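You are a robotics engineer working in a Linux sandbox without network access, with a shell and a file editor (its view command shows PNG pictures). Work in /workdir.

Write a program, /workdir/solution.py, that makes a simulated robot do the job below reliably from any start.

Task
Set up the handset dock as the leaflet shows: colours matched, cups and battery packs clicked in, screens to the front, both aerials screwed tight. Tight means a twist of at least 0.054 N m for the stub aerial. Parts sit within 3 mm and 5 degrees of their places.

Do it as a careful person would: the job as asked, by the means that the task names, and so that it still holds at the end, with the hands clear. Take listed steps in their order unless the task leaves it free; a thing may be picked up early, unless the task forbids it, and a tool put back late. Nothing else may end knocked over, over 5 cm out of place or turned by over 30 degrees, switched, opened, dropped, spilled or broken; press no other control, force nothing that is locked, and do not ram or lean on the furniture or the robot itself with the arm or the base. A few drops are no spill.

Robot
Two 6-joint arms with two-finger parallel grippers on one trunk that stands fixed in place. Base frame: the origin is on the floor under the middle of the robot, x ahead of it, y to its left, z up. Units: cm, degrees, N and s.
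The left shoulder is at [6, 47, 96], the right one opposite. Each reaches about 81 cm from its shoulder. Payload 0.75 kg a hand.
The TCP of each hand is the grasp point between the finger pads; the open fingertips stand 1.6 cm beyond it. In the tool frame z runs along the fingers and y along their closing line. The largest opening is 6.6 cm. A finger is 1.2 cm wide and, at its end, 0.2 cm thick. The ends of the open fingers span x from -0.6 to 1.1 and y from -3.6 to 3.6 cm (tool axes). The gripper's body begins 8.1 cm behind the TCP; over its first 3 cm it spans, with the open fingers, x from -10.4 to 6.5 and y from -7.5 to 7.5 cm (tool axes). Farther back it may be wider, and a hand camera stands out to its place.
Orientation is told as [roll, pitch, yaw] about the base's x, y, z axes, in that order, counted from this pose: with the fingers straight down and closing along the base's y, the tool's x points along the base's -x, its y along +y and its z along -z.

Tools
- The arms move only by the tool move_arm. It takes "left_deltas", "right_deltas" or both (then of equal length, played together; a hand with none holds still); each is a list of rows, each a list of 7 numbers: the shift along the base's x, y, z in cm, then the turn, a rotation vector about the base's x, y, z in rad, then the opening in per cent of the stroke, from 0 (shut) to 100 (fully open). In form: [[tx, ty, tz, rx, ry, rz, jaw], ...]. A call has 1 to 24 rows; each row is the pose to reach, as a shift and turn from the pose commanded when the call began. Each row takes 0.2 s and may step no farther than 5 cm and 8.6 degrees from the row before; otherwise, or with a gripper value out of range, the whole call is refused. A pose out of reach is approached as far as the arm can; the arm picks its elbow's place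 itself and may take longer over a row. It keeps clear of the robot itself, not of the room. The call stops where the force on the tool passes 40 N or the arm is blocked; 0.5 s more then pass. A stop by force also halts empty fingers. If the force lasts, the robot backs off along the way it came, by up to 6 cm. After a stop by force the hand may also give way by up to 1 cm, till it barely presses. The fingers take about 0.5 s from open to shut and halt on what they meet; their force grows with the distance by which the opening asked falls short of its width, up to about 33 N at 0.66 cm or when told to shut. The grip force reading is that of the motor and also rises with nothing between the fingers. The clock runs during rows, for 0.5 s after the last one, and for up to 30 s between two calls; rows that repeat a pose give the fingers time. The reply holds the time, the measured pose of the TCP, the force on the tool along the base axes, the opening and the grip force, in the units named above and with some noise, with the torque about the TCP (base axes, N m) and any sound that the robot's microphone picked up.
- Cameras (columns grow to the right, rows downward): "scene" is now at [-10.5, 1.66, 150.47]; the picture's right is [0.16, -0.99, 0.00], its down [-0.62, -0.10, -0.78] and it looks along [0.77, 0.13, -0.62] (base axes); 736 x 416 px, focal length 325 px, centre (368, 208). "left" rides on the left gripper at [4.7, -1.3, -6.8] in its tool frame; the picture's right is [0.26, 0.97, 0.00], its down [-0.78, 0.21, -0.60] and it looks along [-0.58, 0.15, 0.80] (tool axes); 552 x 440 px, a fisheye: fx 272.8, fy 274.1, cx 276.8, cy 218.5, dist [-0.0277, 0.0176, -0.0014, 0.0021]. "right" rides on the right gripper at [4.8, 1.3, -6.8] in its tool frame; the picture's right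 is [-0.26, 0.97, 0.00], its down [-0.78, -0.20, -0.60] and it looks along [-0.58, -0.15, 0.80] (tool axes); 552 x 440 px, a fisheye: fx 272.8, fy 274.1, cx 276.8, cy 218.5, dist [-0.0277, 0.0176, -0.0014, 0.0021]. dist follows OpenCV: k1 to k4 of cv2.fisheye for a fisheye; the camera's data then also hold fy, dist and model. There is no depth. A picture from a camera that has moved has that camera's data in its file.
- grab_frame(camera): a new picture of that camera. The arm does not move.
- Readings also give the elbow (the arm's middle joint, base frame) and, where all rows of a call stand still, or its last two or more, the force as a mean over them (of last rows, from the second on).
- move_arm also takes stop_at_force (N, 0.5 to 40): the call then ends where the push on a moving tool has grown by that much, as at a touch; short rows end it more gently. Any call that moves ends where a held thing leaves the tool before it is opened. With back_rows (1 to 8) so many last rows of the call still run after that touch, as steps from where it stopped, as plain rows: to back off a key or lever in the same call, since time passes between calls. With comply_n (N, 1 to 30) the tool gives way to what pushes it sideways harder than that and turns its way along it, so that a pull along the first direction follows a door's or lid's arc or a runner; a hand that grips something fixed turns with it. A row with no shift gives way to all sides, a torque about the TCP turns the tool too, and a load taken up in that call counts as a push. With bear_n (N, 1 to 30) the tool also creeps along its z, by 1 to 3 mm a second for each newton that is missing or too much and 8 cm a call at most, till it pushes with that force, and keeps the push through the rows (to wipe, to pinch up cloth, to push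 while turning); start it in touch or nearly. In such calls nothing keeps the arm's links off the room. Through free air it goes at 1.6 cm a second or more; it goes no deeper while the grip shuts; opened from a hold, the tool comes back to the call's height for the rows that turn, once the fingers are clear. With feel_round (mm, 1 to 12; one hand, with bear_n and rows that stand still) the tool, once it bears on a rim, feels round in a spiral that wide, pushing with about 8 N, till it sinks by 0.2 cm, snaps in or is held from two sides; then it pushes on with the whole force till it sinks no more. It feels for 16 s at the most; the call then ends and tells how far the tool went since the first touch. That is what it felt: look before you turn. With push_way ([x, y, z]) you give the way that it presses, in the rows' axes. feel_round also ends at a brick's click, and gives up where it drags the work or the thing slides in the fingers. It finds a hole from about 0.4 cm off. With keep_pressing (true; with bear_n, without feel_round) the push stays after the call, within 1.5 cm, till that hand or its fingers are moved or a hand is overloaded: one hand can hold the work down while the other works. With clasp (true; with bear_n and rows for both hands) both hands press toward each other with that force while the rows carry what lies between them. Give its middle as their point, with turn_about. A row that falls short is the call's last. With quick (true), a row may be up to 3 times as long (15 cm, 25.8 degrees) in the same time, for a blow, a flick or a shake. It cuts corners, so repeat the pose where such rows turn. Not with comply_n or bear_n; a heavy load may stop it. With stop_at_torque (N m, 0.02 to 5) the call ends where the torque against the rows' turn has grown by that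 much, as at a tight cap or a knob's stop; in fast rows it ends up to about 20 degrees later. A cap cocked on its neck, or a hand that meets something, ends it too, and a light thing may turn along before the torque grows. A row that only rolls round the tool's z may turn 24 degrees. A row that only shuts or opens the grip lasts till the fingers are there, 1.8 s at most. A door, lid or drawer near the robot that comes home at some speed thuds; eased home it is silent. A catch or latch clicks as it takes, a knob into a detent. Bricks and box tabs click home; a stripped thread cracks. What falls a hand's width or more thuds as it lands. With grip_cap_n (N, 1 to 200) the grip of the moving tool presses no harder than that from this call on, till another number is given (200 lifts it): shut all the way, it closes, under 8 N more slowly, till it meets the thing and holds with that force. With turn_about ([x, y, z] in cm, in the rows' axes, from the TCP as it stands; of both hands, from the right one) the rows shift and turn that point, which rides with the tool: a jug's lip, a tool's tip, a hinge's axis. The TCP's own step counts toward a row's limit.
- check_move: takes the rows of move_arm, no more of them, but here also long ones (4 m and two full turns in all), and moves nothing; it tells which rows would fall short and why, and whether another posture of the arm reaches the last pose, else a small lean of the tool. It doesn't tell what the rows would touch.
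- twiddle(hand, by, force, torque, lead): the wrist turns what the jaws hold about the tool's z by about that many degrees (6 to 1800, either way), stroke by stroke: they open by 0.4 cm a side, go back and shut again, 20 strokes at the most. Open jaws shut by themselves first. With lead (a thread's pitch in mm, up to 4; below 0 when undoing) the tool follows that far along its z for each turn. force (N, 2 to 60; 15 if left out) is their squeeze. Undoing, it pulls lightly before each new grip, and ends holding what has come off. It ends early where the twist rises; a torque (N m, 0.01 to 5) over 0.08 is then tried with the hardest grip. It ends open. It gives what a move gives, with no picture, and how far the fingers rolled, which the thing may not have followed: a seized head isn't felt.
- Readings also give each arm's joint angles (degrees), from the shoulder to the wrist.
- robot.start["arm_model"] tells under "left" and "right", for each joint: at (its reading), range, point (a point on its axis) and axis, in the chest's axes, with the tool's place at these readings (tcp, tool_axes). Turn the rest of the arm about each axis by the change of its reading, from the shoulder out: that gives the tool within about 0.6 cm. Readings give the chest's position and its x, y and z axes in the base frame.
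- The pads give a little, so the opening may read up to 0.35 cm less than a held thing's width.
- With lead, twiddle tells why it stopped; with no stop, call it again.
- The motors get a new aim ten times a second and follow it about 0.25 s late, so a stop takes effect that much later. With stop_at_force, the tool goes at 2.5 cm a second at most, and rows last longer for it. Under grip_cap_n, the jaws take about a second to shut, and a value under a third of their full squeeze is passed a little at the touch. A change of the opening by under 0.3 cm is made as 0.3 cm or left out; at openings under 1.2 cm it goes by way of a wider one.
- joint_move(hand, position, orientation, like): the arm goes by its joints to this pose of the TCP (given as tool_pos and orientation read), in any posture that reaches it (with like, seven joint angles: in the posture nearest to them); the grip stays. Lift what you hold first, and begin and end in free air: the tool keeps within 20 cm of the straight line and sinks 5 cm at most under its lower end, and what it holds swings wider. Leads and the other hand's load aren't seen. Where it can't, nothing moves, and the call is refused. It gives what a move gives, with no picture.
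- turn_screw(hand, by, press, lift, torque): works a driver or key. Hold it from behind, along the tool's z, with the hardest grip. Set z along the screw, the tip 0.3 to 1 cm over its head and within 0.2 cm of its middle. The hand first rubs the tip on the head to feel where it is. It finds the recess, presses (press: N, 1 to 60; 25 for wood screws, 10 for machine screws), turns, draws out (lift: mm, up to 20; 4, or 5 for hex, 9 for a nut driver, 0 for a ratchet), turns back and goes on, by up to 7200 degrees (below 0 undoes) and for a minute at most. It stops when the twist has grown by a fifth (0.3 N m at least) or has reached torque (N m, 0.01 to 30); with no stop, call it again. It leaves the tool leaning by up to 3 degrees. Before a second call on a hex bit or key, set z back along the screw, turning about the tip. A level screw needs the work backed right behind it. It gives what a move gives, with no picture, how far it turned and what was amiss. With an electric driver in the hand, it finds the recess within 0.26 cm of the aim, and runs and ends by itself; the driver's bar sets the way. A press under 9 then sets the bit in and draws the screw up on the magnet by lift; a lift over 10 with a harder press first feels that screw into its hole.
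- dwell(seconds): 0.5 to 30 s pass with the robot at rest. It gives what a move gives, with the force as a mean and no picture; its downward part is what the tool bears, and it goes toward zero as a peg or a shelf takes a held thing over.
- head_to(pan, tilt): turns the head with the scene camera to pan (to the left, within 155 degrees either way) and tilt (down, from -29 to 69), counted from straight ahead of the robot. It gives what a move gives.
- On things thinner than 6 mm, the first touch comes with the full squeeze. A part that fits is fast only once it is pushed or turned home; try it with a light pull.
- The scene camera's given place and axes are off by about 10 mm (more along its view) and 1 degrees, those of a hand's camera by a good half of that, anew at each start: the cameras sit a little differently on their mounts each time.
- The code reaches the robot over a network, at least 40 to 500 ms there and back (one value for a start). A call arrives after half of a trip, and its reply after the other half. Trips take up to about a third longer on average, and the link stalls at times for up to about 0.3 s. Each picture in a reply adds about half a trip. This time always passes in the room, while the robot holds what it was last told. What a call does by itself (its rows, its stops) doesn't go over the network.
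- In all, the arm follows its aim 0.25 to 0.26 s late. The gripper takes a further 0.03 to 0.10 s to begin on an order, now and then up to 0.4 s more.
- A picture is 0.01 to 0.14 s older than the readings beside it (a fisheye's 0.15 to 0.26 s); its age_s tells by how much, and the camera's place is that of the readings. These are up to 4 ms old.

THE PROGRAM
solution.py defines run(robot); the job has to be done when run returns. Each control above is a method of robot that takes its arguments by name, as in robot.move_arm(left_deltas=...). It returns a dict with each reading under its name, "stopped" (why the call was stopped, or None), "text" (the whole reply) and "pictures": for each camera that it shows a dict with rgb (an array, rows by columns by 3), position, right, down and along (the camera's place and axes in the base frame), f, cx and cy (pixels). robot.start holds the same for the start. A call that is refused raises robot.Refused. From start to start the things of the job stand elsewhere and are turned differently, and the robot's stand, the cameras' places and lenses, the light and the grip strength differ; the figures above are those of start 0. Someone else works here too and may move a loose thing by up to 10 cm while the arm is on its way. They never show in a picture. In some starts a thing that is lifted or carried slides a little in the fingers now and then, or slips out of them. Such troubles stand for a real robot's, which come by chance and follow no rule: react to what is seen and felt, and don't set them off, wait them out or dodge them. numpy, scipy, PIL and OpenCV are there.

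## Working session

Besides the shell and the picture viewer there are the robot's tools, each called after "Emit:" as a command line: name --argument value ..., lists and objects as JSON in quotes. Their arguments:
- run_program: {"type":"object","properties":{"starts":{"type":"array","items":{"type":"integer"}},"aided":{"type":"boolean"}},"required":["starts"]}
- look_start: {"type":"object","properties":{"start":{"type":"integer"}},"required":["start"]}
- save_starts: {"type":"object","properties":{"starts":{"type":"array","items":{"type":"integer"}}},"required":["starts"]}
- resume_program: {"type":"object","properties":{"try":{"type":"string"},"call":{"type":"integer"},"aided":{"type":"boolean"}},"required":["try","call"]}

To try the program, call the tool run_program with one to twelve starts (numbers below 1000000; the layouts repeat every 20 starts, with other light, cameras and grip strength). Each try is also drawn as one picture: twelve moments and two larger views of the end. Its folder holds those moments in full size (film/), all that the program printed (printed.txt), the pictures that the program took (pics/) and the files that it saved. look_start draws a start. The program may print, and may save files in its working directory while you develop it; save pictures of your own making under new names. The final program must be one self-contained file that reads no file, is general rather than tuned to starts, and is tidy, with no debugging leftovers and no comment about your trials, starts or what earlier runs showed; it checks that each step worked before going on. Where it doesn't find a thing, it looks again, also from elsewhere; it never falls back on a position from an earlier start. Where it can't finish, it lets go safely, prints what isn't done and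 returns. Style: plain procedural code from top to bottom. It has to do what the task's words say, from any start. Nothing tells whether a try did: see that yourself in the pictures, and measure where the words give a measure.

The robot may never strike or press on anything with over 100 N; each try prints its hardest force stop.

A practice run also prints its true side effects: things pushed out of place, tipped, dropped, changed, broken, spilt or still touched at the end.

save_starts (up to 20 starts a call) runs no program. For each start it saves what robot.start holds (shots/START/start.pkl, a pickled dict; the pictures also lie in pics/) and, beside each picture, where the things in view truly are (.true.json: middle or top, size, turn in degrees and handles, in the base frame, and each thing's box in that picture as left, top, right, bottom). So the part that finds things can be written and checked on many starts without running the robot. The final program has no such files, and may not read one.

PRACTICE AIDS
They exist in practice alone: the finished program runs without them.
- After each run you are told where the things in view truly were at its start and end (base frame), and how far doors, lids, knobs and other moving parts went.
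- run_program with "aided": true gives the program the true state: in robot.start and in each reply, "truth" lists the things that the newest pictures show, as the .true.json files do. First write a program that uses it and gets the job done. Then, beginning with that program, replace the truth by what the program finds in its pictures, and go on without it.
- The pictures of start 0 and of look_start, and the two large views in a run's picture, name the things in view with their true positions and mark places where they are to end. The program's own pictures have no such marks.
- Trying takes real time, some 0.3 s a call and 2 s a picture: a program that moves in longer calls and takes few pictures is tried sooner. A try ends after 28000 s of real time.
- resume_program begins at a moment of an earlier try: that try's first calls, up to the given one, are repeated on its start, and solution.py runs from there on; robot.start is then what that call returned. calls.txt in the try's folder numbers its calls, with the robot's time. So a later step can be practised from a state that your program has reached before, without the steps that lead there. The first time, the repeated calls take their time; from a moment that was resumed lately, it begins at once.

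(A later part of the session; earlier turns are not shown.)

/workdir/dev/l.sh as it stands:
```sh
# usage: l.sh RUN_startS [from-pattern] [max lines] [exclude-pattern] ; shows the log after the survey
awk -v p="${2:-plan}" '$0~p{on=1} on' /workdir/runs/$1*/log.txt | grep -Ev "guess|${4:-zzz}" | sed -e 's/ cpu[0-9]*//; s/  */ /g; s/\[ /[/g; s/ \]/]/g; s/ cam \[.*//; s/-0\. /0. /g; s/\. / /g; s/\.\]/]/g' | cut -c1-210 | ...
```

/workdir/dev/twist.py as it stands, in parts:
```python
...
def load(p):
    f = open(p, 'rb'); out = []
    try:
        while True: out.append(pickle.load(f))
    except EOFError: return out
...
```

```bash
cd /workdir; ls runs/036_start212/pics | grep -E "^(63|64|65)" | head; ls runs/036_start212/pics | wc -l;  ls runs/036_start212/pics | sed -n '1,6p'; ls dev; sed -n '/^def dev_call/,/^def dev_fit/p' src/dev.py | head -50
```

```text
634_right.json
634_right.png
642_right.json
642_right.png
645_right.json
645_right.png
657_right.json
657_right.png
659_right.json
659_right.png
460
000_left.json
000_left.png
000_right.json
000_right.png
000_scene.json
000_scene.png
aer.py
aer2.py
arm0.py
base.py
creep.py
crop.py
crops.py
cupgrasp.py
dk.py
drag2.py
dry.py
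dry2.py
dry3.py
dry4.py
e1.py
e2.py
e3.py
e4.py
ed.py
fit1.py
flips.py
fnd.py
ids.py
kin.py
l.sh
lean.py
lg.sh
lib1.py
lint.py
mk.sh
mont.py
off.py
on.py
on2.py
pin.py
pin2.py
pin3.py
plot.py
rep.py
sag.py
servo.py
servo2.py
servo3.py
shapefit.py
shapes0.py
slid.py
slips.py
sm.py
srch.py
step.py
step2.py
stiff.py
stiff2.py
stops.py
strokes.py
sty.py
sty2.py
sty3.py
sup.py
surv.py
t1.py
tint.py
tru.py
twist.py
up.py
vis0.py
vis1.py
wrap.py
x1.py
x2.py
x3.py
x4.py
x5.py
z.py
def dev_call(name, arguments, reply):
    DEV['calls'] += 1
    odd = [l for l in reply['text'].split('\n') if l and not any(s in l for s in _STD) and not l.startswith(('t:', 'chest', 'head pan', 'truth', 'stops so far'))]
    if odd or reply['stopped']:
        dev_note('  !!', name, reply['stopped'], odd)
    h = arguments.get('hand') or ('left' if 'left_deltas' in arguments else 'right')
    if 'aim' in ARM.get(h, {}):
        _pk.dump(dict(n=DEV['calls'], h=h, name=name, q=sensed(h), tool=tool(h), bias=ARM[h]['bias'], before=ARM[h]['aim'], rows=arguments.get(h + '_deltas'),
                      F=reply.get(h + '_mean force', reply[h + '_contact_force']), M=reply[h + '_moment'], gap=opening(h), t=reply['t']), open('calls.pkl', 'ab'))


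def dev_part(tag, hand, thing, goal, point=(0, 0, 0)):
    e = between(np.eye(4), inv(goal) @ where(thing), point)
    r = LINK['reading']
    dev_note('      ', tag, e[:3], np.degrees(e[3:]).round(1), 'F', np.round(r.get(hand + '_mean force', r[hand + '_contact_force'])), 'M', r[hand + '_moment'], 'gap', opening(hand))


def dev_step(steps):
    dev_note('DONE', steps[0][0])
    _pk.dump((DEV['calls'], len(steps) - 1, dev_state()), open('steps.pkl', 'ab'))


def dev_end(steps):
    dev_note('END', [s[0] for s in steps])
    for hand in HANDS if LINK.get('working') else ():
        pics = look_at(np.array([0, 0, 8.0]), [hand], (30, 38), [])
        for t in DEV.get('truth') or []:
            dev_note('   final', t['name'], t['centre'] - LINK.get('origin', np.zeros(3)), 'yaw', t.get('yaw', 0) + 90, 'tilt', t.get('tilt'))
        park(hand)


def dev_resume(robot, steps):
    """On a resumed try, takes up the state that was saved at the end of the step with the same clock reading."""
    if robot.start.get('t', 0) < 5:
        return
    import glob
    best = None
    for path in sorted(p for p in glob.glob('/workdir/runs/*/steps.pkl') if p.split('/')[3] >= '022'):
        f = open(path, 'rb')
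        try:
            while True:
                n, left, s = _pk.load(f)
                miss = sum(norm(np.subtract(s['reading'][h + '_tool_pos'], robot.start[h + '_tool_pos'])) for h in HANDS) + 0.05 * abs(s['reading']['t'] - robot.start['t'])
                if best is None or miss < best[0]:
                    best = miss, path, n, left, s
        except EOFError:
            pass
    miss, path, n, left, s = best
    ARM.update(s['ARM']); LINK.update(s['link'], robot=robot); DEV['calls'] = n
    dev_note('RESUMED', path, n, miss)
```

```bash
cd /workdir; cat > dev/cl.py <<'EOF'
import pickle,sys,numpy as np
np.set_printoptions(precision=2,suppress=True,linewidth=200)
f=open(f'/workdir/runs/{sys.argv[1]}/calls.pkl','rb'); a,b=int(sys.argv[2]),int(sys.argv[3])
try:
    while True:
        c=pickle.load(f)
        if a<=c['n']<=b:
            T=c['tool']; print(c['n'],c['h'][0],'tip',T[:3,:3]@[.2,0,1.6]+T[:3,3],'z',T[:3,2],'q',np.degrees(c['q']).round().astype(int),'F',np.round(c['F']).astype(int),'gap',c['gap'],len(c['rows'] or []))
except EOFError: pass
EOF
python3 dev/cl.py 036_start212 633 652; python3 -c "
from PIL import Image
ims=[Image.open(f'runs/036_start212/pics/{f}_right.png') for f in (642,645)]
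o=Image.new('RGB',(1104,440))
for k,i in enumerate(ims): o.paste(i,(552*k,0))
o.save('/tmp/v.png')"
```

```text
633 r tip [ -4.19 -14.2   12.61] z [-0.18 -0.11 -0.98] q [38 33 73  2 83  9] F [-1  1  2] gap 3.37 3
634 r tip [ -4.14 -14.25  11.09] z [-0.18 -0.11 -0.98] q [38 34 74  2 81  9] F [-1 -1  1] gap 3.37 3
635 r tip [ -4.15 -14.22   9.75] z [-0.17 -0.11 -0.98] q [38 35 76  2 78  9] F [2 1 3] gap 3.37 3
637 r tip [ -4.19 -14.19   9.37] z [-0.18 -0.11 -0.98] q [38 35 76  2 78  9] F [1 1 3] gap 3.37 2
638 r tip [ -4.22 -14.27   9.27] z [-0.18 -0.11 -0.98] q [38 35 76  2 78  9] F [3 2 4] gap 0.99 2
640 r tip [ -4.01 -14.34   9.32] z [-0.2  -0.12 -0.97] q [38 37 74  2 81  9] F [-10  -7   1] gap 0.99 2
641 r tip [ -3.94 -14.3    9.35] z [-0.21 -0.12 -0.97] q [38 37 73  2 81  9] F [-12  -8   2] gap 0.99 2
642 r tip [ -3.88 -14.26   9.36] z [-0.21 -0.12 -0.97] q [38 37 73  2 81  9] F [-6 -3 -2] gap 0.95 2
643 r tip [ -3.84 -14.23   9.37] z [-0.21 -0.12 -0.97] q [38 37 72  2 81  9] F [5 4 0] gap 0.99 2
644 r tip [ -3.84 -14.23   9.38] z [-0.21 -0.12 -0.97] q [38 37 72  2 81  9] F [ 5  5 -2] gap 0.99 2
645 r tip [ -3.83 -14.23   9.38] z [-0.21 -0.12 -0.97] q [38 37 72  2 81  9] F [ 2  2 -2] gap 0.99 2
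646 r tip [ -3.82 -14.21   9.35] z [-0.21 -0.12 -0.97] q [38 37 73  2 81  9] F [7 6 0] gap 0.99 2
647 r tip [ -3.82 -14.21   9.35] z [-0.2  -0.12 -0.97] q [38 37 73  2 81  9] F [-3 -2  1] gap 0.99 2
648 r tip [ -3.81 -14.2    9.34] z [-0.2  -0.12 -0.97] q [38 37 73  2 81  9] F [2 3 3] gap 0.99 2
649 r tip [ -3.77 -14.15   9.32] z [-0.2  -0.12 -0.97] q [38 37 73  2 81  9] F [-2 -1 -1] gap 3.37 2
650 r tip [ -3.65 -14.03  10.7 ] z [-0.2  -0.11 -0.97] q [38 36 72  2 83  9] F [-1  0 -4] gap 3.37 5
651 r tip [ -3.72 -14.12  13.73] z [-0.2  -0.11 -0.97] q [38 34 69  2 87  9] F [-1  0 -4] gap 3.37 4
652 r tip [ -3.37 -14.36  15.63] z [-0.02 -0.02 -1.  ] q [38 25 81  0 74 -3] F [9 6 0] gap 6.56 9
```

View /tmp/v.png

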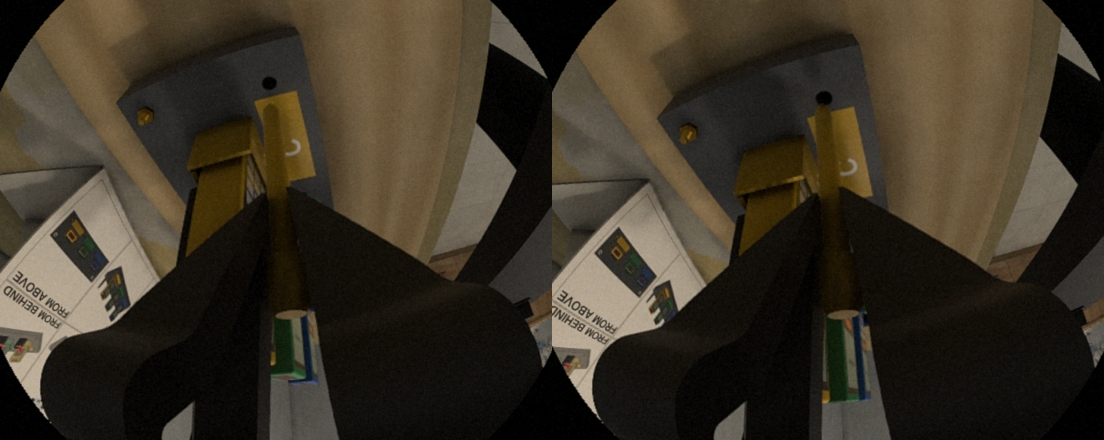

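```bash
cd /workdir; cat > dev/pic.py <<'EOF'
# usage: pic.py RUN call call ... -> /tmp/v.png
import sys,glob,os
from PIL import Image
run=f'/workdir/runs/{sys.argv[1]}'
grabs=[int(l.split()[0]) for l in open(run+'/calls.txt') if 'grab_frame' in l]
pics=sorted((p for p in glob.glob(run+'/pics/*.png') if not os.path.basename(p).startswith('000')),key=lambda p:int(os.path.basename(p).split('_')[0]))
print(len(grabs),len(pics))
pics=pics[len(pics)-len(grabs):]
sel=[pics[min(range(len(grabs)),key=lambda k:abs(grabs[k]-int(c)))] for c in sys.argv[2:]]
print([os.path.basename(s) for s in sel])
n=min(len(sel),2 if len(sel)<5 else 3); o=Image.new('RGB',(552*n,440*((len(sel)+n-1)//n)))
for k,p in enumerate(sel): o.paste(Image.open(p),(552*(k%n),440*(k//n)))
o.save('/tmp/v.png')
EOF
python3 dev/pic.py 036_start212 636 639
```

```text
227 227
['689_right.png', '692_right.png']
```

View /tmp/v.png

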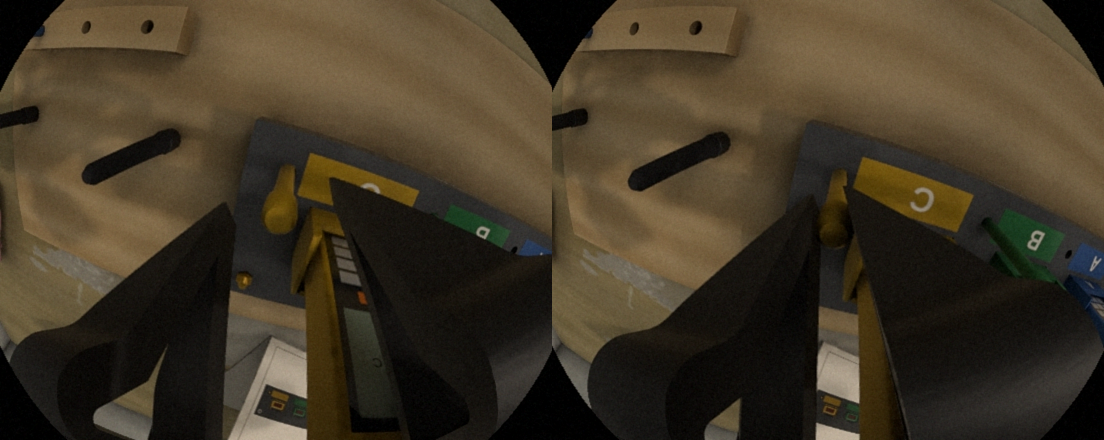

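```bash
cd /workdir; for d in runs/03[2456]_*; do echo $d $(awk '/DONE the green handset.s pack/{a=1} /DONE the yellow handset.s pack/{b=1} a&&b&&/heard/' $d/log.txt | sed 's/cpu.*heard//' | tr '\n' ' ' | cut -c1-150); done | awk 'NF>1'; sed -n 100,106p src/a_base.py; grep final runs/036_start212/log.txt | grep -E "cup|handset" | cut -c20-100 | sort -u | head -8
```

```text
runs/036_start212 [642 1064s : pop'] [643 1065s : snap']
PARKED = np.radians([0, -22, 103, 0, 80, 0])
WIDEST = 6.6
PAD = np.array([0.2, 0, 1.0])                                  # where the pads bear, in tool axes
FINGER = np.array([[1.68, 0.43, 0.03, 0.5], [-1, 1.33, 0.28, 1.45], [-3, 2.0, 0.47, 2.3],
                   [-5, 2.68, 0.66, 3.9], [-8.1, 2.68, 0.3, 3.9]])   # z, half width, inner and outer face
FINGERTIP = np.array([PAD[0], 0, FINGER[0, 0]])

   final blue cup [-2.  11.1  4.3] yaw 4.0 tilt 0
   final blue handset [-2.  11.   9.5] yaw 184.0 tilt 90
   final green cup [-1.3  1.1  4.3] yaw 5.0 tilt 0
   final green handset [-1.2  1.2  9.5] yaw 184.0 tilt 90
   final yellow cup [-0.5 -8.8  4.3] yaw 5.0 tilt 0
   final yellow handset [-0.5 -8.8  9.5] yaw 185.0 tilt 90
```

```bash
cd /workdir; python3 dev/cl.py 036_start214 792 803; echo; python3 dev/cl.py 036_start214 876 895;  echo; python3 dev/cl.py 036_start214 922 933; echo;  python3 dev/cl.py 036_start207 716 733; grep "pinch green" runs/036_start207/log.txt | tail -1
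```

```text
792 l tip [-1.58 35.49 17.74] z [-0.07 -0.39 -0.92] q [-10  32  68 -21  80 119] F [-10   2  -1] gap 0.0 21
793 l tip [-1.53 35.49 17.82] z [-0.07 -0.39 -0.92] q [ -9  32  68 -21  80 119] F [ 7 -2 -2] gap 0.0 2
794 l tip [-1.47 35.64 17.95] z [-0.06 -0.39 -0.92] q [ -9  32  68 -21  80 119] F [ 7 -2 -1] gap 0.0 2
795 l tip [-1.33 35.73 18.22] z [-0.05 -0.4  -0.91] q [ -9  31  68 -21  79 119] F [13 -2  1] gap 0.0 2
796 l tip [-1.23 35.77 17.08] z [-0.04 -0.4  -0.91] q [ -9  31  71 -22  76 121] F [ 7 -2  1] gap 0.0 4
797 l tip [-1.29 35.87 16.82] z [-0.04 -0.41 -0.91] q [ -9  31  71 -22  76 121] F [10 -3  1] gap 0.0 3
798 l tip [-1.36 36.07 19.04] z [-0.06 -0.4  -0.92] q [ -9  31  67 -21  81 119] F [-7  2 -2] gap 0.0 3
799 l tip [-1.38 36.04 19.04] z [-0.06 -0.4  -0.92] q [ -9  31  67 -21  81 119] F [-6  1 -2] gap 0.0 2
800 r tip [-15.16 -36.14   1.72] z [-0.01  0.17 -0.98] q [  6  22 118  13  40   6] F [ 0  0 -5] gap 0.0 5
801 r tip [-15.22 -36.14   5.32] z [ 0.    0.18 -0.98] q [  6  17 118  12  45   9] F [ 0  0 -4] gap 0.0 4
802 l tip [-19.85  50.24  35.02] z [ 0.29 -0.1  -0.95] q [  1 -22 102  -4  81   3] F [5 0 4] gap 0.0 21
803 r tip [ -6.77 -22.52  17.71] z [ 0.35  0.13 -0.93] q [27 13 98 -6 48 17] F [-6 -3 -1] gap 6.58 14

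876 l tip [ 2.53 29.4  16.31] z [ 0.06 -0.44 -0.89] q [ -14   38   62  -23   71 -127] F [1 0 3] gap 0.0 4
877 l tip [ 2.36 29.55 16.02] z [ 0.05 -0.43 -0.9 ] q [ -14   38   62  -23   71 -127] F [-10   2  -1] gap 0.0 2
878 l tip [ 2.36 29.55 16.02] z [ 0.05 -0.43 -0.9 ] q [ -14   38   62  -23   71 -127] F [-10   3  -2] gap 0.0 2
879 l tip [ 2.43 29.68 14.06] z [ 0.05 -0.43 -0.9 ] q [ -14   39   64  -23   68 -126] F [0 0 2] gap 0.0 4
880 l tip [ 2.21 29.73 13.76] z [ 0.04 -0.43 -0.9 ] q [ -14   39   64  -23   69 -126] F [-10   2   1] gap 0.0 2
881 l tip [ 2.28 29.8  11.89] z [ 0.05 -0.43 -0.9 ] q [ -14   40   66  -23   65 -125] F [ 2 -1  2] gap 0.0 3
882 l tip [ 2.19 29.81 11.66] z [ 0.03 -0.42 -0.91] q [ -14   40   66  -23   66 -125] F [-11   3  -1] gap 0.0 2
883 l tip [ 2.25 29.79  9.7 ] z [ 0.04 -0.42 -0.9 ] q [ -14   42   67  -24   63 -124] F [2 0 4] gap 0.0 3
884 l tip [ 2.09 29.92  9.42] z [ 0.03 -0.42 -0.91] q [ -14   42   67  -23   63 -123] F [-11   3   0] gap 0.0 2
885 l tip [ 2.39 29.86  7.85] z [ 0.04 -0.42 -0.91] q [ -14   43   68  -24   61 -122] F [-2  1  2] gap 0.0 3
886 l tip [ 2.28 29.86  7.56] z [ 0.04 -0.42 -0.91] q [ -14   44   68  -24   61 -122] F [-6  2  1] gap 0.0 2
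887 l tip [ 2.39 29.84  5.85] z [ 0.04 -0.42 -0.91] q [ -14   45   69  -25   59 -121] F [1 0 3] gap 0.0 3
888 l tip [ 2.33 29.83  5.79] z [ 0.04 -0.42 -0.91] q [ -14   45   69  -25   59 -121] F [-4  0  2] gap 0.0 2
889 l tip [ 2.52 29.83  3.94] z [ 0.05 -0.42 -0.91] q [ -14   47   69  -25   57 -120] F [2 0 3] gap 0.0 4
890 l tip [ 2.48 29.78  3.86] z [ 0.05 -0.42 -0.91] q [ -14   47   69  -25   57 -120] F [ 1 -1  4] gap 0.0 2
891 l tip [ 2.08 29.92  3.4 ] z [ 0.02 -0.42 -0.91] q [ -14   47   69  -25   58 -119] F [-6  2  2] gap 0.0 2
892 l tip [ 2.48 29.86  1.86] z [ 0.04 -0.42 -0.91] q [ -14   49   69  -26   55 -118] F [1 0 3] gap 0.0 3
893 l tip [ 2.42 29.8   1.76] z [ 0.04 -0.42 -0.91] q [ -14   49   69  -26   55 -118] F [-2  0  2] gap 0.0 2
894 l tip [ 2.33 29.79  1.74] z [ 0.03 -0.42 -0.91] q [ -14   49   69  -26   55 -118] F [ 2 -1  2] gap 0.0 2
895 l tip [ 1.96 29.78  1.18] z [ 0.01 -0.42 -0.91] q [ -14   50   69  -26   56 -118] F [-4  0  2] gap 0.0 3

922 l tip [-0.46 22.91 17.38] z [ 0.16 -0.34 -0.93] q [-25  33  67 -13  62 105] F [11 -5  0] gap 0.0 2
923 l tip [-0.49 22.83 17.48] z [ 0.16 -0.35 -0.92] q [-25  32  68 -14  62 105] F [12 -5  1] gap 0.0 2
924 l tip [-0.48 22.75 16.44] z [ 0.17 -0.36 -0.92] q [-25  32  70 -14  59 106] F [ 5 -3  3] gap 0.0 4
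925 l tip [-0.49 22.79 16.23] z [ 0.17 -0.36 -0.92] q [-25  32  70 -14  59 106] F [ 8 -4  1] gap 0.0 3
926 l tip [-0.49 22.79 16.23] z [ 0.17 -0.36 -0.92] q [-25  32  70 -14  59 106] F [ 6 -3  0] gap 0.0 2
927 l tip [-0.64 22.66 15.93] z [ 0.17 -0.36 -0.92] q [-25  32  71 -15  58 107] F [12 -6  1] gap 0.0 2
928 l tip [-0.53 22.85 14.69] z [ 0.18 -0.36 -0.91] q [-25  32  73 -15  55 107] F [ 7 -3  1] gap 0.0 4
929 l tip [-0.65 22.79 14.69] z [ 0.18 -0.36 -0.91] q [-25  32  73 -15  55 107] F [ 4 -3  1] gap 0.0 3
930 l tip [-0.51 22.51 17.46] z [ 0.16 -0.36 -0.92] q [-25  32  68 -15  61 106] F [-5  4 -3] gap 0.0 5
931 l tip [-0.78 22.63 17.71] z [ 0.15 -0.36 -0.92] q [-25  32  67 -15  63 106] F [ 1  0 -5] gap 0.0 2
932 r tip [-14.95 -36.02   1.68] z [-0.    0.17 -0.99] q [  6  23 118  13  40   6] F [ 1  0 -4] gap 0.0 5
933 r tip [-15.03 -35.95   5.22] z [ 0.    0.18 -0.98] q [  6  17 118  12  45   8] F [ 0  0 -5] gap 0.0 4

716 l tip [ 2.18 13.02 15.68] z [ 0.19 -0.22 -0.96] q [ -31   47   44   -4   73 -120] F [ 8 -4 -2] gap 6.61 2
717 l tip [ 2.03 13.   14.1 ] z [ 0.19 -0.22 -0.96] q [ -31   46   47   -4   69 -120] F [14 -9  0] gap 6.61 3
718 l tip [ 1.89 13.01 14.06] z [ 0.19 -0.22 -0.96] q [ -31   46   48   -4   69 -120] F [10 -7 -1] gap 6.61 2
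719 l tip [ 1.82 12.98 12.59] z [ 0.19 -0.22 -0.96] q [ -31   46   50   -5   66 -120] F [14 -8  0] gap 6.61 3
720 l tip [ 1.67 13.06 10.97] z [ 0.19 -0.22 -0.96] q [ -31   47   53   -5   64 -120] F [-1  1  3] gap 6.61 4
721 l tip [ 1.56 13.   10.51] z [ 0.18 -0.22 -0.96] q [ -31   47   53   -5   64 -119] F [-3  1  2] gap 6.61 2
722 l tip [ 1.47 13.08 10.4 ] z [ 0.18 -0.22 -0.96] q [ -31   47   53   -5   64 -119] F [ 4 -3 -1] gap 6.61 2
723 l tip [ 1.66 13.05  9.98] z [ 0.01 -0.22 -0.97] q [ -29   59   30  -10   83 -118] F [-14   7  -1] gap 6.61 4
724 l tip [ 1.7  12.89  9.99] z [ 0.01 -0.23 -0.97] q [ -29   59   30  -10   83 -117] F [14 -7  1] gap 6.61 2
725 l tip [ 1.7  12.87  9.75] z [ 0.01 -0.23 -0.97] q [ -29   60   30  -10   83 -117] F [15 -8 -1] gap 6.61 2
726 l tip [ 1.67 12.88  9.8 ] z [ 0.01 -0.23 -0.97] q [ -29   59   30  -10   83 -117] F [16 -9  0] gap 6.61 2
727 l tip [ 1.68 12.87  9.82] z [ 0.01 -0.23 -0.97] q [ -29   59   31  -10   82 -117] F [15 -8 -1] gap 4.61 2
728 l tip [ 1.73 12.86 10.82] z [ 0.01 -0.23 -0.97] q [ -29   59   29  -10   84 -117] F [ 9 -5  4] gap 4.01 2
729 l tip [ 1.5  12.83 10.77] z [ 0.01 -0.23 -0.97] q [ -29   59   30  -10   84 -118] F [10 -5  5] gap 3.44 2
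730 l tip [ 1.75 12.82 10.63] z [ 0.02 -0.23 -0.97] q [ -29   58   30  -10   83 -118] F [11 -6  2] gap 4.63 2
731 l tip [ 1.54 12.96 10.63] z [ 0.19 -0.22 -0.96] q [ -31   47   53   -5   63 -119] F [12 -6 -1] gap 4.63 3
732 l tip [ 1.47 12.95 10.57] z [ 0.18 -0.22 -0.96] q [ -31   47   54   -5   63 -119] F [13 -8 -1] gap 6.61 2
733 l tip [ 1.69 12.78 12.17] z [ 0.19 -0.23 -0.96] q [ -31   46   51   -5   65 -119] F [ 4 -3 -3] gap 6.61 5
[707 1334s cpu64] pinch green handset left 1.38 entry -10.0 0.0 0.6 pinch 0.0 0.0 0.0 roll -12.5 [43. 54. 33.]
```

```bash
cd /workdir; sh dev/l.sh 036_start207 "DONE the blue stylus" 5000 | grep -E "plan|NOPICK|FORGET|FOUND|ASIDE|!!|ATTEMPT|down |DONE" | cut -c1-230 | head -40
```

```text
[1228 2223s] DONE the blue stylus
[1231 2234s] plan aerial 2 right total 4.84 pick 0.0 place -0.0 to [-12.5 -12 4.6] [0 0 1] grasp [0 0 5.98] dir [0 0 -1] [0 0 -1] [43 41 73 3 64 117]
[1251 2267s] down [0.17 -0.08 0.09] [-0.2 -0.2 0.1] F [-3 -4 5] M [-0.06, 0.2, 0.0] gap 1.04
[1252 2268s] down [0.15 -0.05 0.09] [-0.1 -0.2 0.2] F [0 -2 5] M [-0.13, 0.27, -0.01] gap 1.04
[1256 2274s] plan aerial 2 left total 3.03 pick 0.08 place 2.62 to [5.65 14.81 7.77] [0 0 1] grasp [-0.02 0 5.99] dir [0 -0.87 -0.5] [0.45 -0.74 -0.5] [-19 44 83 -90 33 114]
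[1277 2310s] NOPICK aerial 2 3.49
[1279 2314s] plan aerial 2 left total 3.03 pick 0.08 place 2.62 to [5.65 14.81 7.77] [0 0 1] grasp [0.02 0 5.99] dir [-0.01 -0.87 -0.5] [0.45 -0.74 -0.5] [-19 44 83 -90 33 114]
[1281 2318s] FORGET aerial 2
[1281 2318s] NOPICK aerial 2 3.49
[1283 2322s] FORGET aerial 2
[1290 2345s] FOUND aerial 2 [-10.02 -17.52] 0.64 [-10.02 -17.52 0.7] [1 0 -0.04]
[1290 2345s] plan aerial 2 right total 5.84 pick 0.38 place 0.48 to [-12.5 -6 4.6] [0 0 1] grasp [-0.46 0 5.62] dir [-0.12 0.27 -0.95] [0 0.97 -0.26] [28 49 97 109 61 -148]
[1307 2382s] down [0.06 0.01 0.2] [0.1 -0.4 0] F [-8 -4 5] M [0.05, 0.11, 0.02] gap 1.04
[1308 2383s] down [0.11 -0.02 0.19] [0 -0.5 0.3] F [-8 -5 8] M [-0.12, 0.15, -0.06] gap 1.04
[1312 2389s] plan aerial 2 left total 3.18 pick 0.11 place 2.8 to [5.65 14.81 7.77] [0 0 1] grasp [-0.02 0 7.59] dir [0 -0.87 -0.5] [0.45 -0.74 -0.5] [-19 42 83 -87 33 111]
[1345 2448s] !! move_arm stopped in row 2 (left hand): the held thing left the tool; the commanded pose is now the measured one ['stopped in row 2 (left hand): the held thing left the tool; the commanded pose i
[1345 2448s] ASIDE aerial 2 0.0
[1345 2448s] FORGET aerial 2
[1353 2468s] plan aerial 1 right total 4.98 pick 0.0 place -0.0 to [-12.5 -12 4.6] [0 0 1] grasp [0 0 5.98] dir [0 0 -1] [0 0 -1] [43 41 73 3 64 117]
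[1372 2502s] down [0.1 -0.01 0.11] [-0.1 -0.1 -0] F [-3 -3 4] M [0.04, 0.08, -0.08] gap 1.03
[1373 2503s] down [0.1 -0.01 0.1] [-0.1 -0.1 -0] F [-6 -4 5] M [0.02, 0.08, -0.13] gap 1.03
[1377 2509s] plan aerial 1 left total 3.03 pick 0.08 place 2.62 to [5.63 14.84 7.77] [0 0 1] grasp [-0.02 0 5.99] dir [0 -0.87 -0.5] [0.45 -0.74 -0.5] [-19 44 83 -90 33 114]
[1402 2560s] ATTEMPT aerial 1 left [0 0 0] [0 0 0]
[1411 2571s] ATTEMPT aerial 1 left [0 0 0] [-0.08 0.07 0]
[1419 2580s] ATTEMPT aerial 1 left [0 0 0] [-0.13 0.15 0]
[1590 2970s] DONE the left aerial
[1594 2984s] FORGET aerial 2
[1599 2998s] FOUND aerial 2 [6.58 8.13] 1.0 [6.58 8.13 3.87] [1 0.01 0.03]
```

```bash
cd /workdir; python3 dev/cl.py 036_start207 1258 1279 | cut -c1-110; python3 dev/cl.py 036_start207 1330 1346 | cut -c1-110;  sh dev/l.sh 036_start207 "^.13[34][0-9] " 14 TRUTH | cut -c1-150; python3 dev/pic.py 036_start207 1596 1599
```

```text
1258 l tip [-6.75  4.64 24.46] z [ 0.08 -0.73 -0.68] q [-32  28  70 -43  55  53] F [-8  5 -1] gap 3.49 15
1259 l tip [-12.9  -12.47   9.21] z [-0.03 -0.82 -0.57] q [-48  55  56 -61  40  81] F [ 1 -1  3] gap 3.49 14
1261 l tip [-12.54 -12.2    8.75] z [-0.02 -0.83 -0.56] q [-47  55  57 -62  40  82] F [ 2 -4  1] gap 3.49 3
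1262 l tip [-12.56 -12.14   8.58] z [-0.02 -0.82 -0.57] q [-47  55  57 -61  40  81] F [ 5 -4  0] gap 3.49 3
1263 l tip [-12.58 -12.22   8.65] z [-0.02 -0.83 -0.56] q [-47  55  57 -62  40  82] F [ 4 -3  0] gap 3.49 3
1264 l tip [-12.75 -11.96   6.15] z [-0.02 -0.82 -0.58] q [-47  58  57 -64  39  84] F [-1  1  3] gap 3.49 3
1265 l tip [-12.63 -11.92   6.05] z [-0.02 -0.82 -0.58] q [-47  58  58 -64  38  84] F [ 6 -6 -3] gap 3.49 3
1266 l tip [-12.63 -11.88   5.98] z [-0.02 -0.82 -0.58] q [-47  58  58 -64  38  85] F [  9 -10  -5] gap 3.49 3
1267 l tip [-12.62 -11.9    4.93] z [-0.01 -0.82 -0.57] q [-47  59  58 -66  37  87] F [ 2 -2  2] gap 3.49 3
1268 l tip [-12.58 -11.8    4.78] z [-0.01 -0.81 -0.58] q [-47  59  58 -65  37  87] F [ 6 -6 -4] gap 3.49 3
1269 l tip [-12.57 -11.82   4.78] z [-0.01 -0.82 -0.58] q [-47  59  58 -66  37  87] F [ 8 -9 -4] gap 3.49 3
1271 l tip [-12.5  -11.62   4.19] z [-0.01 -0.81 -0.58] q [-47  59  58 -66  37  87] F [ 2 -2  2] gap 3.49 3
1272 l tip [-12.62 -11.63   4.15] z [-0.01 -0.82 -0.58] q [-47  59  58 -66  37  88] F [ 5 -5 -4] gap 3.49 3
1273 l tip [-12.61 -11.66   4.2 ] z [-0.01 -0.82 -0.58] q [-47  59  58 -67  37  88] F [ 6 -6 -3] gap 3.49 3
1274 l tip [-12.63 -11.52   3.9 ] z [-0.01 -0.81 -0.58] q [-47  59  59 -66  37  88] F [ 5 -5 -4] gap 3.49 3
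1275 l tip [-12.67 -11.58   3.96] z [-0.01 -0.82 -0.58] q [-47  59  59 -67  37  88] F [ 4 -4 -3] gap 3.49 3
1276 l tip [-12.68 -11.58   3.97] z [-0.01 -0.82 -0.58] q [-47  59  59 -67  37  88] F [ 0  0 -3] gap 0.0 2
1277 l tip [-12.71 -11.59   3.98] z [-0.02 -0.82 -0.58] q [-47  59  59 -67  37  88] F [ 0  0 -3] gap 3.49 2
1278 l tip [-12.9  -10.65   3.95] z [-0.03 -0.77 -0.64] q [-47  58  59 -58  39  78] F [ 7 -7 -5] gap 3.49 5
1279 l tip [-12.91 -10.86   8.46] z [-0.03 -0.77 -0.63] q [-47  54  58 -54  42  71] F [ 0 -1 -4] gap 3.49 6
1330 l tip [-12.89  -5.64   5.94] z [-0.01 -0.83 -0.56] q [-43  49  77 -78  38 104] F [-2  2  0] gap 3.49 3
1331 l tip [-12.85  -5.73   6.16] z [-0.01 -0.83 -0.56] q [-43  49  77 -78  39 104] F [-3  3  2] gap 3.49 3
1332 l tip [-12.84  -5.68   6.02] z [-0.   -0.83 -0.55] q [-43  49  77 -78  38 105] F [ 4 -3  0] gap 3.49 3
1333 l tip [-12.85  -5.67   5.99] z [-0.   -0.83 -0.56] q [-43  48  78 -78  38 104] F [ 2 -1  0] gap 0.97 2
1334 l tip [-13.21  -4.84   6.25] z [-0.03 -0.8  -0.6 ] q [-42  47  77 -71  39  95] F [ 7 -7 -6] gap 0.99 5
1335 l tip [-13.47  -5.11   9.29] z [-0.03 -0.8  -0.6 ] q [-43  44  77 -68  40  91] F [ 0 -1 -4] gap 0.99 4
1336 l tip [-0.18  6.18 24.88] z [ 0.34 -0.82 -0.46] q [-28  28  79 -66  37  87] F [ 9 -4 -1] gap 0.99 14
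1337 l tip [ 5.02 15.27 12.83] z [ 0.4  -0.7  -0.59] q [-19  38  82 -66  34  88] F [-1  1  3] gap 0.97 13
1339 l tip [ 5.47 14.55 12.19] z [ 0.29 -0.73 -0.61] q [-18  43  72 -60  43  77] F [-9  3  1] gap 0.97 3
1340 l tip [ 5.52 14.73 12.16] z [ 0.29 -0.73 -0.62] q [-18  43  72 -60  43  77] F [ 1  0 -3] gap 0.97 2
1341 l tip [ 5.53 14.79 12.15] z [ 0.29 -0.73 -0.62] q [-18  43  72 -59  43  77] F [-2 -1 -4] gap 0.97 2
1342 l tip [ 5.7  14.93 11.46] z [ 0.31 -0.73 -0.61] q [-18  43  73 -61  42  79] F [1 0 3] gap 0.97 2
1343 l tip [ 5.68 14.94 11.43] z [ 0.31 -0.73 -0.61] q [-18  43  74 -61  42  79] F [10 -4 -3] gap 0.97 2
1344 l tip [ 5.68 14.95 11.43] z [ 0.31 -0.73 -0.61] q [-18  43  74 -61  42  79] F [ 5 -2 -3] gap 0.97 2
1345 l tip [ 5.65 15.2  10.32] z [ 0.31 -0.72 -0.62] q [-18  44  74 -62  41  81] F [-2  0  0] gap 0.0 2
1346 l tip [ 5.72 15.16 10.38] z [ 0.31 -0.72 -0.61] q [-18  44  74 -63  41  81] F [1 0 0] gap 6.61 2
[1338 2438s] fit 361 [1338] | aerial 2 0.16 81 [-0.01 -0.05 0.01] [1.4 -0.5 -0.1]
[1338 2438s] fit 362 [1338] | aerial 2 0.82 76 [0.09 0.21 -0.19] [5.2 -0.9 -1.2]
[1338 2438s] fit 363 [1338] | aerial 2 0.90 79 [0.29 -0.29 0.09] [-0.6 -5.3 0.1]
[1338 2438s] fit 364 [1338] | aerial 2 0.93 75 [0.1 0.05 -0.12] [3.3 -4.3 -0.3]
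[1338 2438s] fit 365 [1338] | aerial 2 0.92 80 [0.17 -0.39 -0.41] [-7.3 -3.3 0]
[1338 2438s] fit 366 [1338] | aerial 2 0.10 84 [0.01 -0.05 -0.04] [0.9 -0.2 -0.1]
[1338 2438s] fit 367 [1338] | aerial 2 0.07 84 [0.04 0.03 -0.06] [-0.2 0 -0]
[1338 2438s] fit 368 [1338] | aerial 2 0.04 84 [0.05 0.03 0.02] [-1 0.3 0.1]
[1338 2438s] fit 369 [1338] | aerial 2 0.05 83 [0.03 0.05 -0.02] [-0.7 0.5 0]
[1338 2438s] fit 370 [1338] | aerial 2 0.06 79 [-0.01 0.09 -0.07] [0 0.7 -0]
[1338 2438s] fit 371 [1338] | aerial 2 0.06 83 [-0.01 0.08 -0.03] [0.1 0.9 -0]
[1338 2438s] fit 372 [1338] | aerial 2 0.06 81 [0.04 0.02 0.09] [-0.6 0.8 0]
[1338 2438s] fit 373 [1338] | dock 0.94 368 [-0.08 -0.05 0] [0 0 -0.2]
[1345 2448s] !! move_arm stopped in row 2 (left hand): the held thing left the tool; the commanded pose is now the measured one ['stopped in row 2 (le
252 252
['1670_left.png', '1672_left.png']
```

View /tmp/v.png

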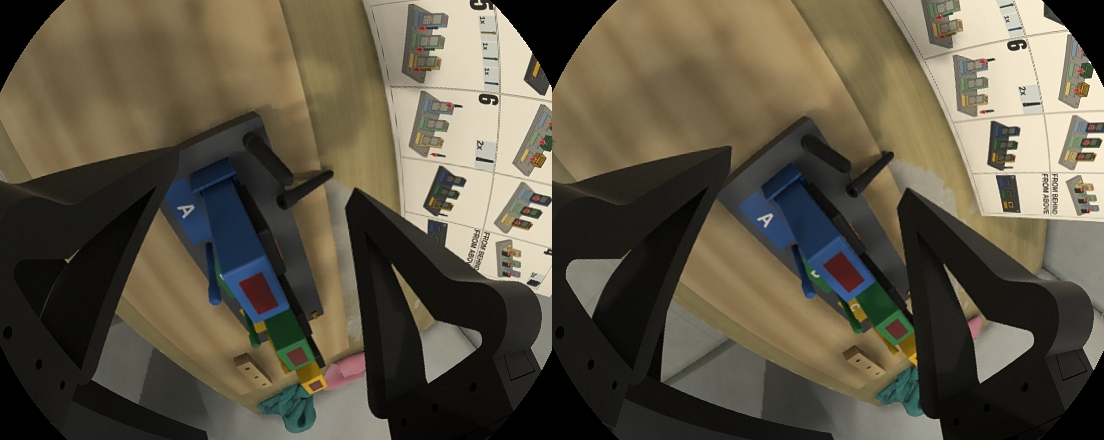

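```bash
cd /workdir; sh dev/l.sh 036_start215 "DONE the left aerial" 5000 | grep -E "stroke|TRUTH aerial" | awk '/stroke/{s=$4" "$5" turns "$6" twist "$8} /TRUTH/{if(s){print s, $(NF-2), $6,$7,$8; s=""}}' | tail -12; grep -n "spins_of\|take_in_place\|stand_upright" src/[a-e]*.py
```

```text
20.34 -64.74 turns 914.9 twist 0.06 197.0 [4.3 -14.8 8]
20.19 -64.69 turns 999.77 twist 0.06 114.0 [4.3 -14.8 7.9]
20.43 -64.74 turns 1084.94 twist 0.09 30.0 [4.3 -14.8 7.9]
20.22 -64.93 turns 1170.09 twist 0.05 -56.0 [4.3 -14.8 7.9]
20.1 -64.84 turns 1255.03 twist 0.02 220.0 [4.3 -14.8 7.9]
20.01 -64.91 turns 1339.94 twist 0.04 137.0 [4.3 -14.8 7.8]
19.87 -64.95 turns 1424.76 twist 0.08 52.0 [4.3 -14.8 7.8]
20.11 -64.84 turns 1509.71 twist 0.12 28.0 [4.3 -14.8 7.8]
19.97 -64.41 turns 1594.09 twist 0.09 28.0 [4.2 -14.8 7.8]
19.88 -64.77 turns 1678.74 twist 0.08 28.0 [4.2 -14.8 7.8]
19.78 -64.76 turns 1763.29 twist 0.09 28.0 [4.2 -14.8 7.8]
20.21 -64.85 turns 1848.35 twist 0.09 27.0 [4.2 -14.9 7.8]
src/e_a_plan.py:36:def spins_of(thing):
src/e_a_plan.py:64:    spun = poses[:, None, None] @ spins_of(thing)[:, None]
src/e_b_handle.py:96:        target = min(where(thing) @ spins_of(thing) @ grasp["pose"], key=lambda pose: norm(between(planned, pose)[3:]))
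src/e_b_handle.py:121:def take_in_place(thing):
src/e_bb_seat.py:127:def stand_upright(hand, stylus, seat, jaw):
src/e_c_job.py:203:    held = take_in_place(handset)
src/e_c_job.py:226:    stand_upright(hand, stylus, stylus_seat(colour), grasp["jaw"])
src/e_c_job.py:255:        held = take_in_place(stylus) if is_placed(stylus) else None
src/e_c_job.py:258:            stand_upright(held[0], stylus, stylus_seat(colour), held[1]["jaw"])
```

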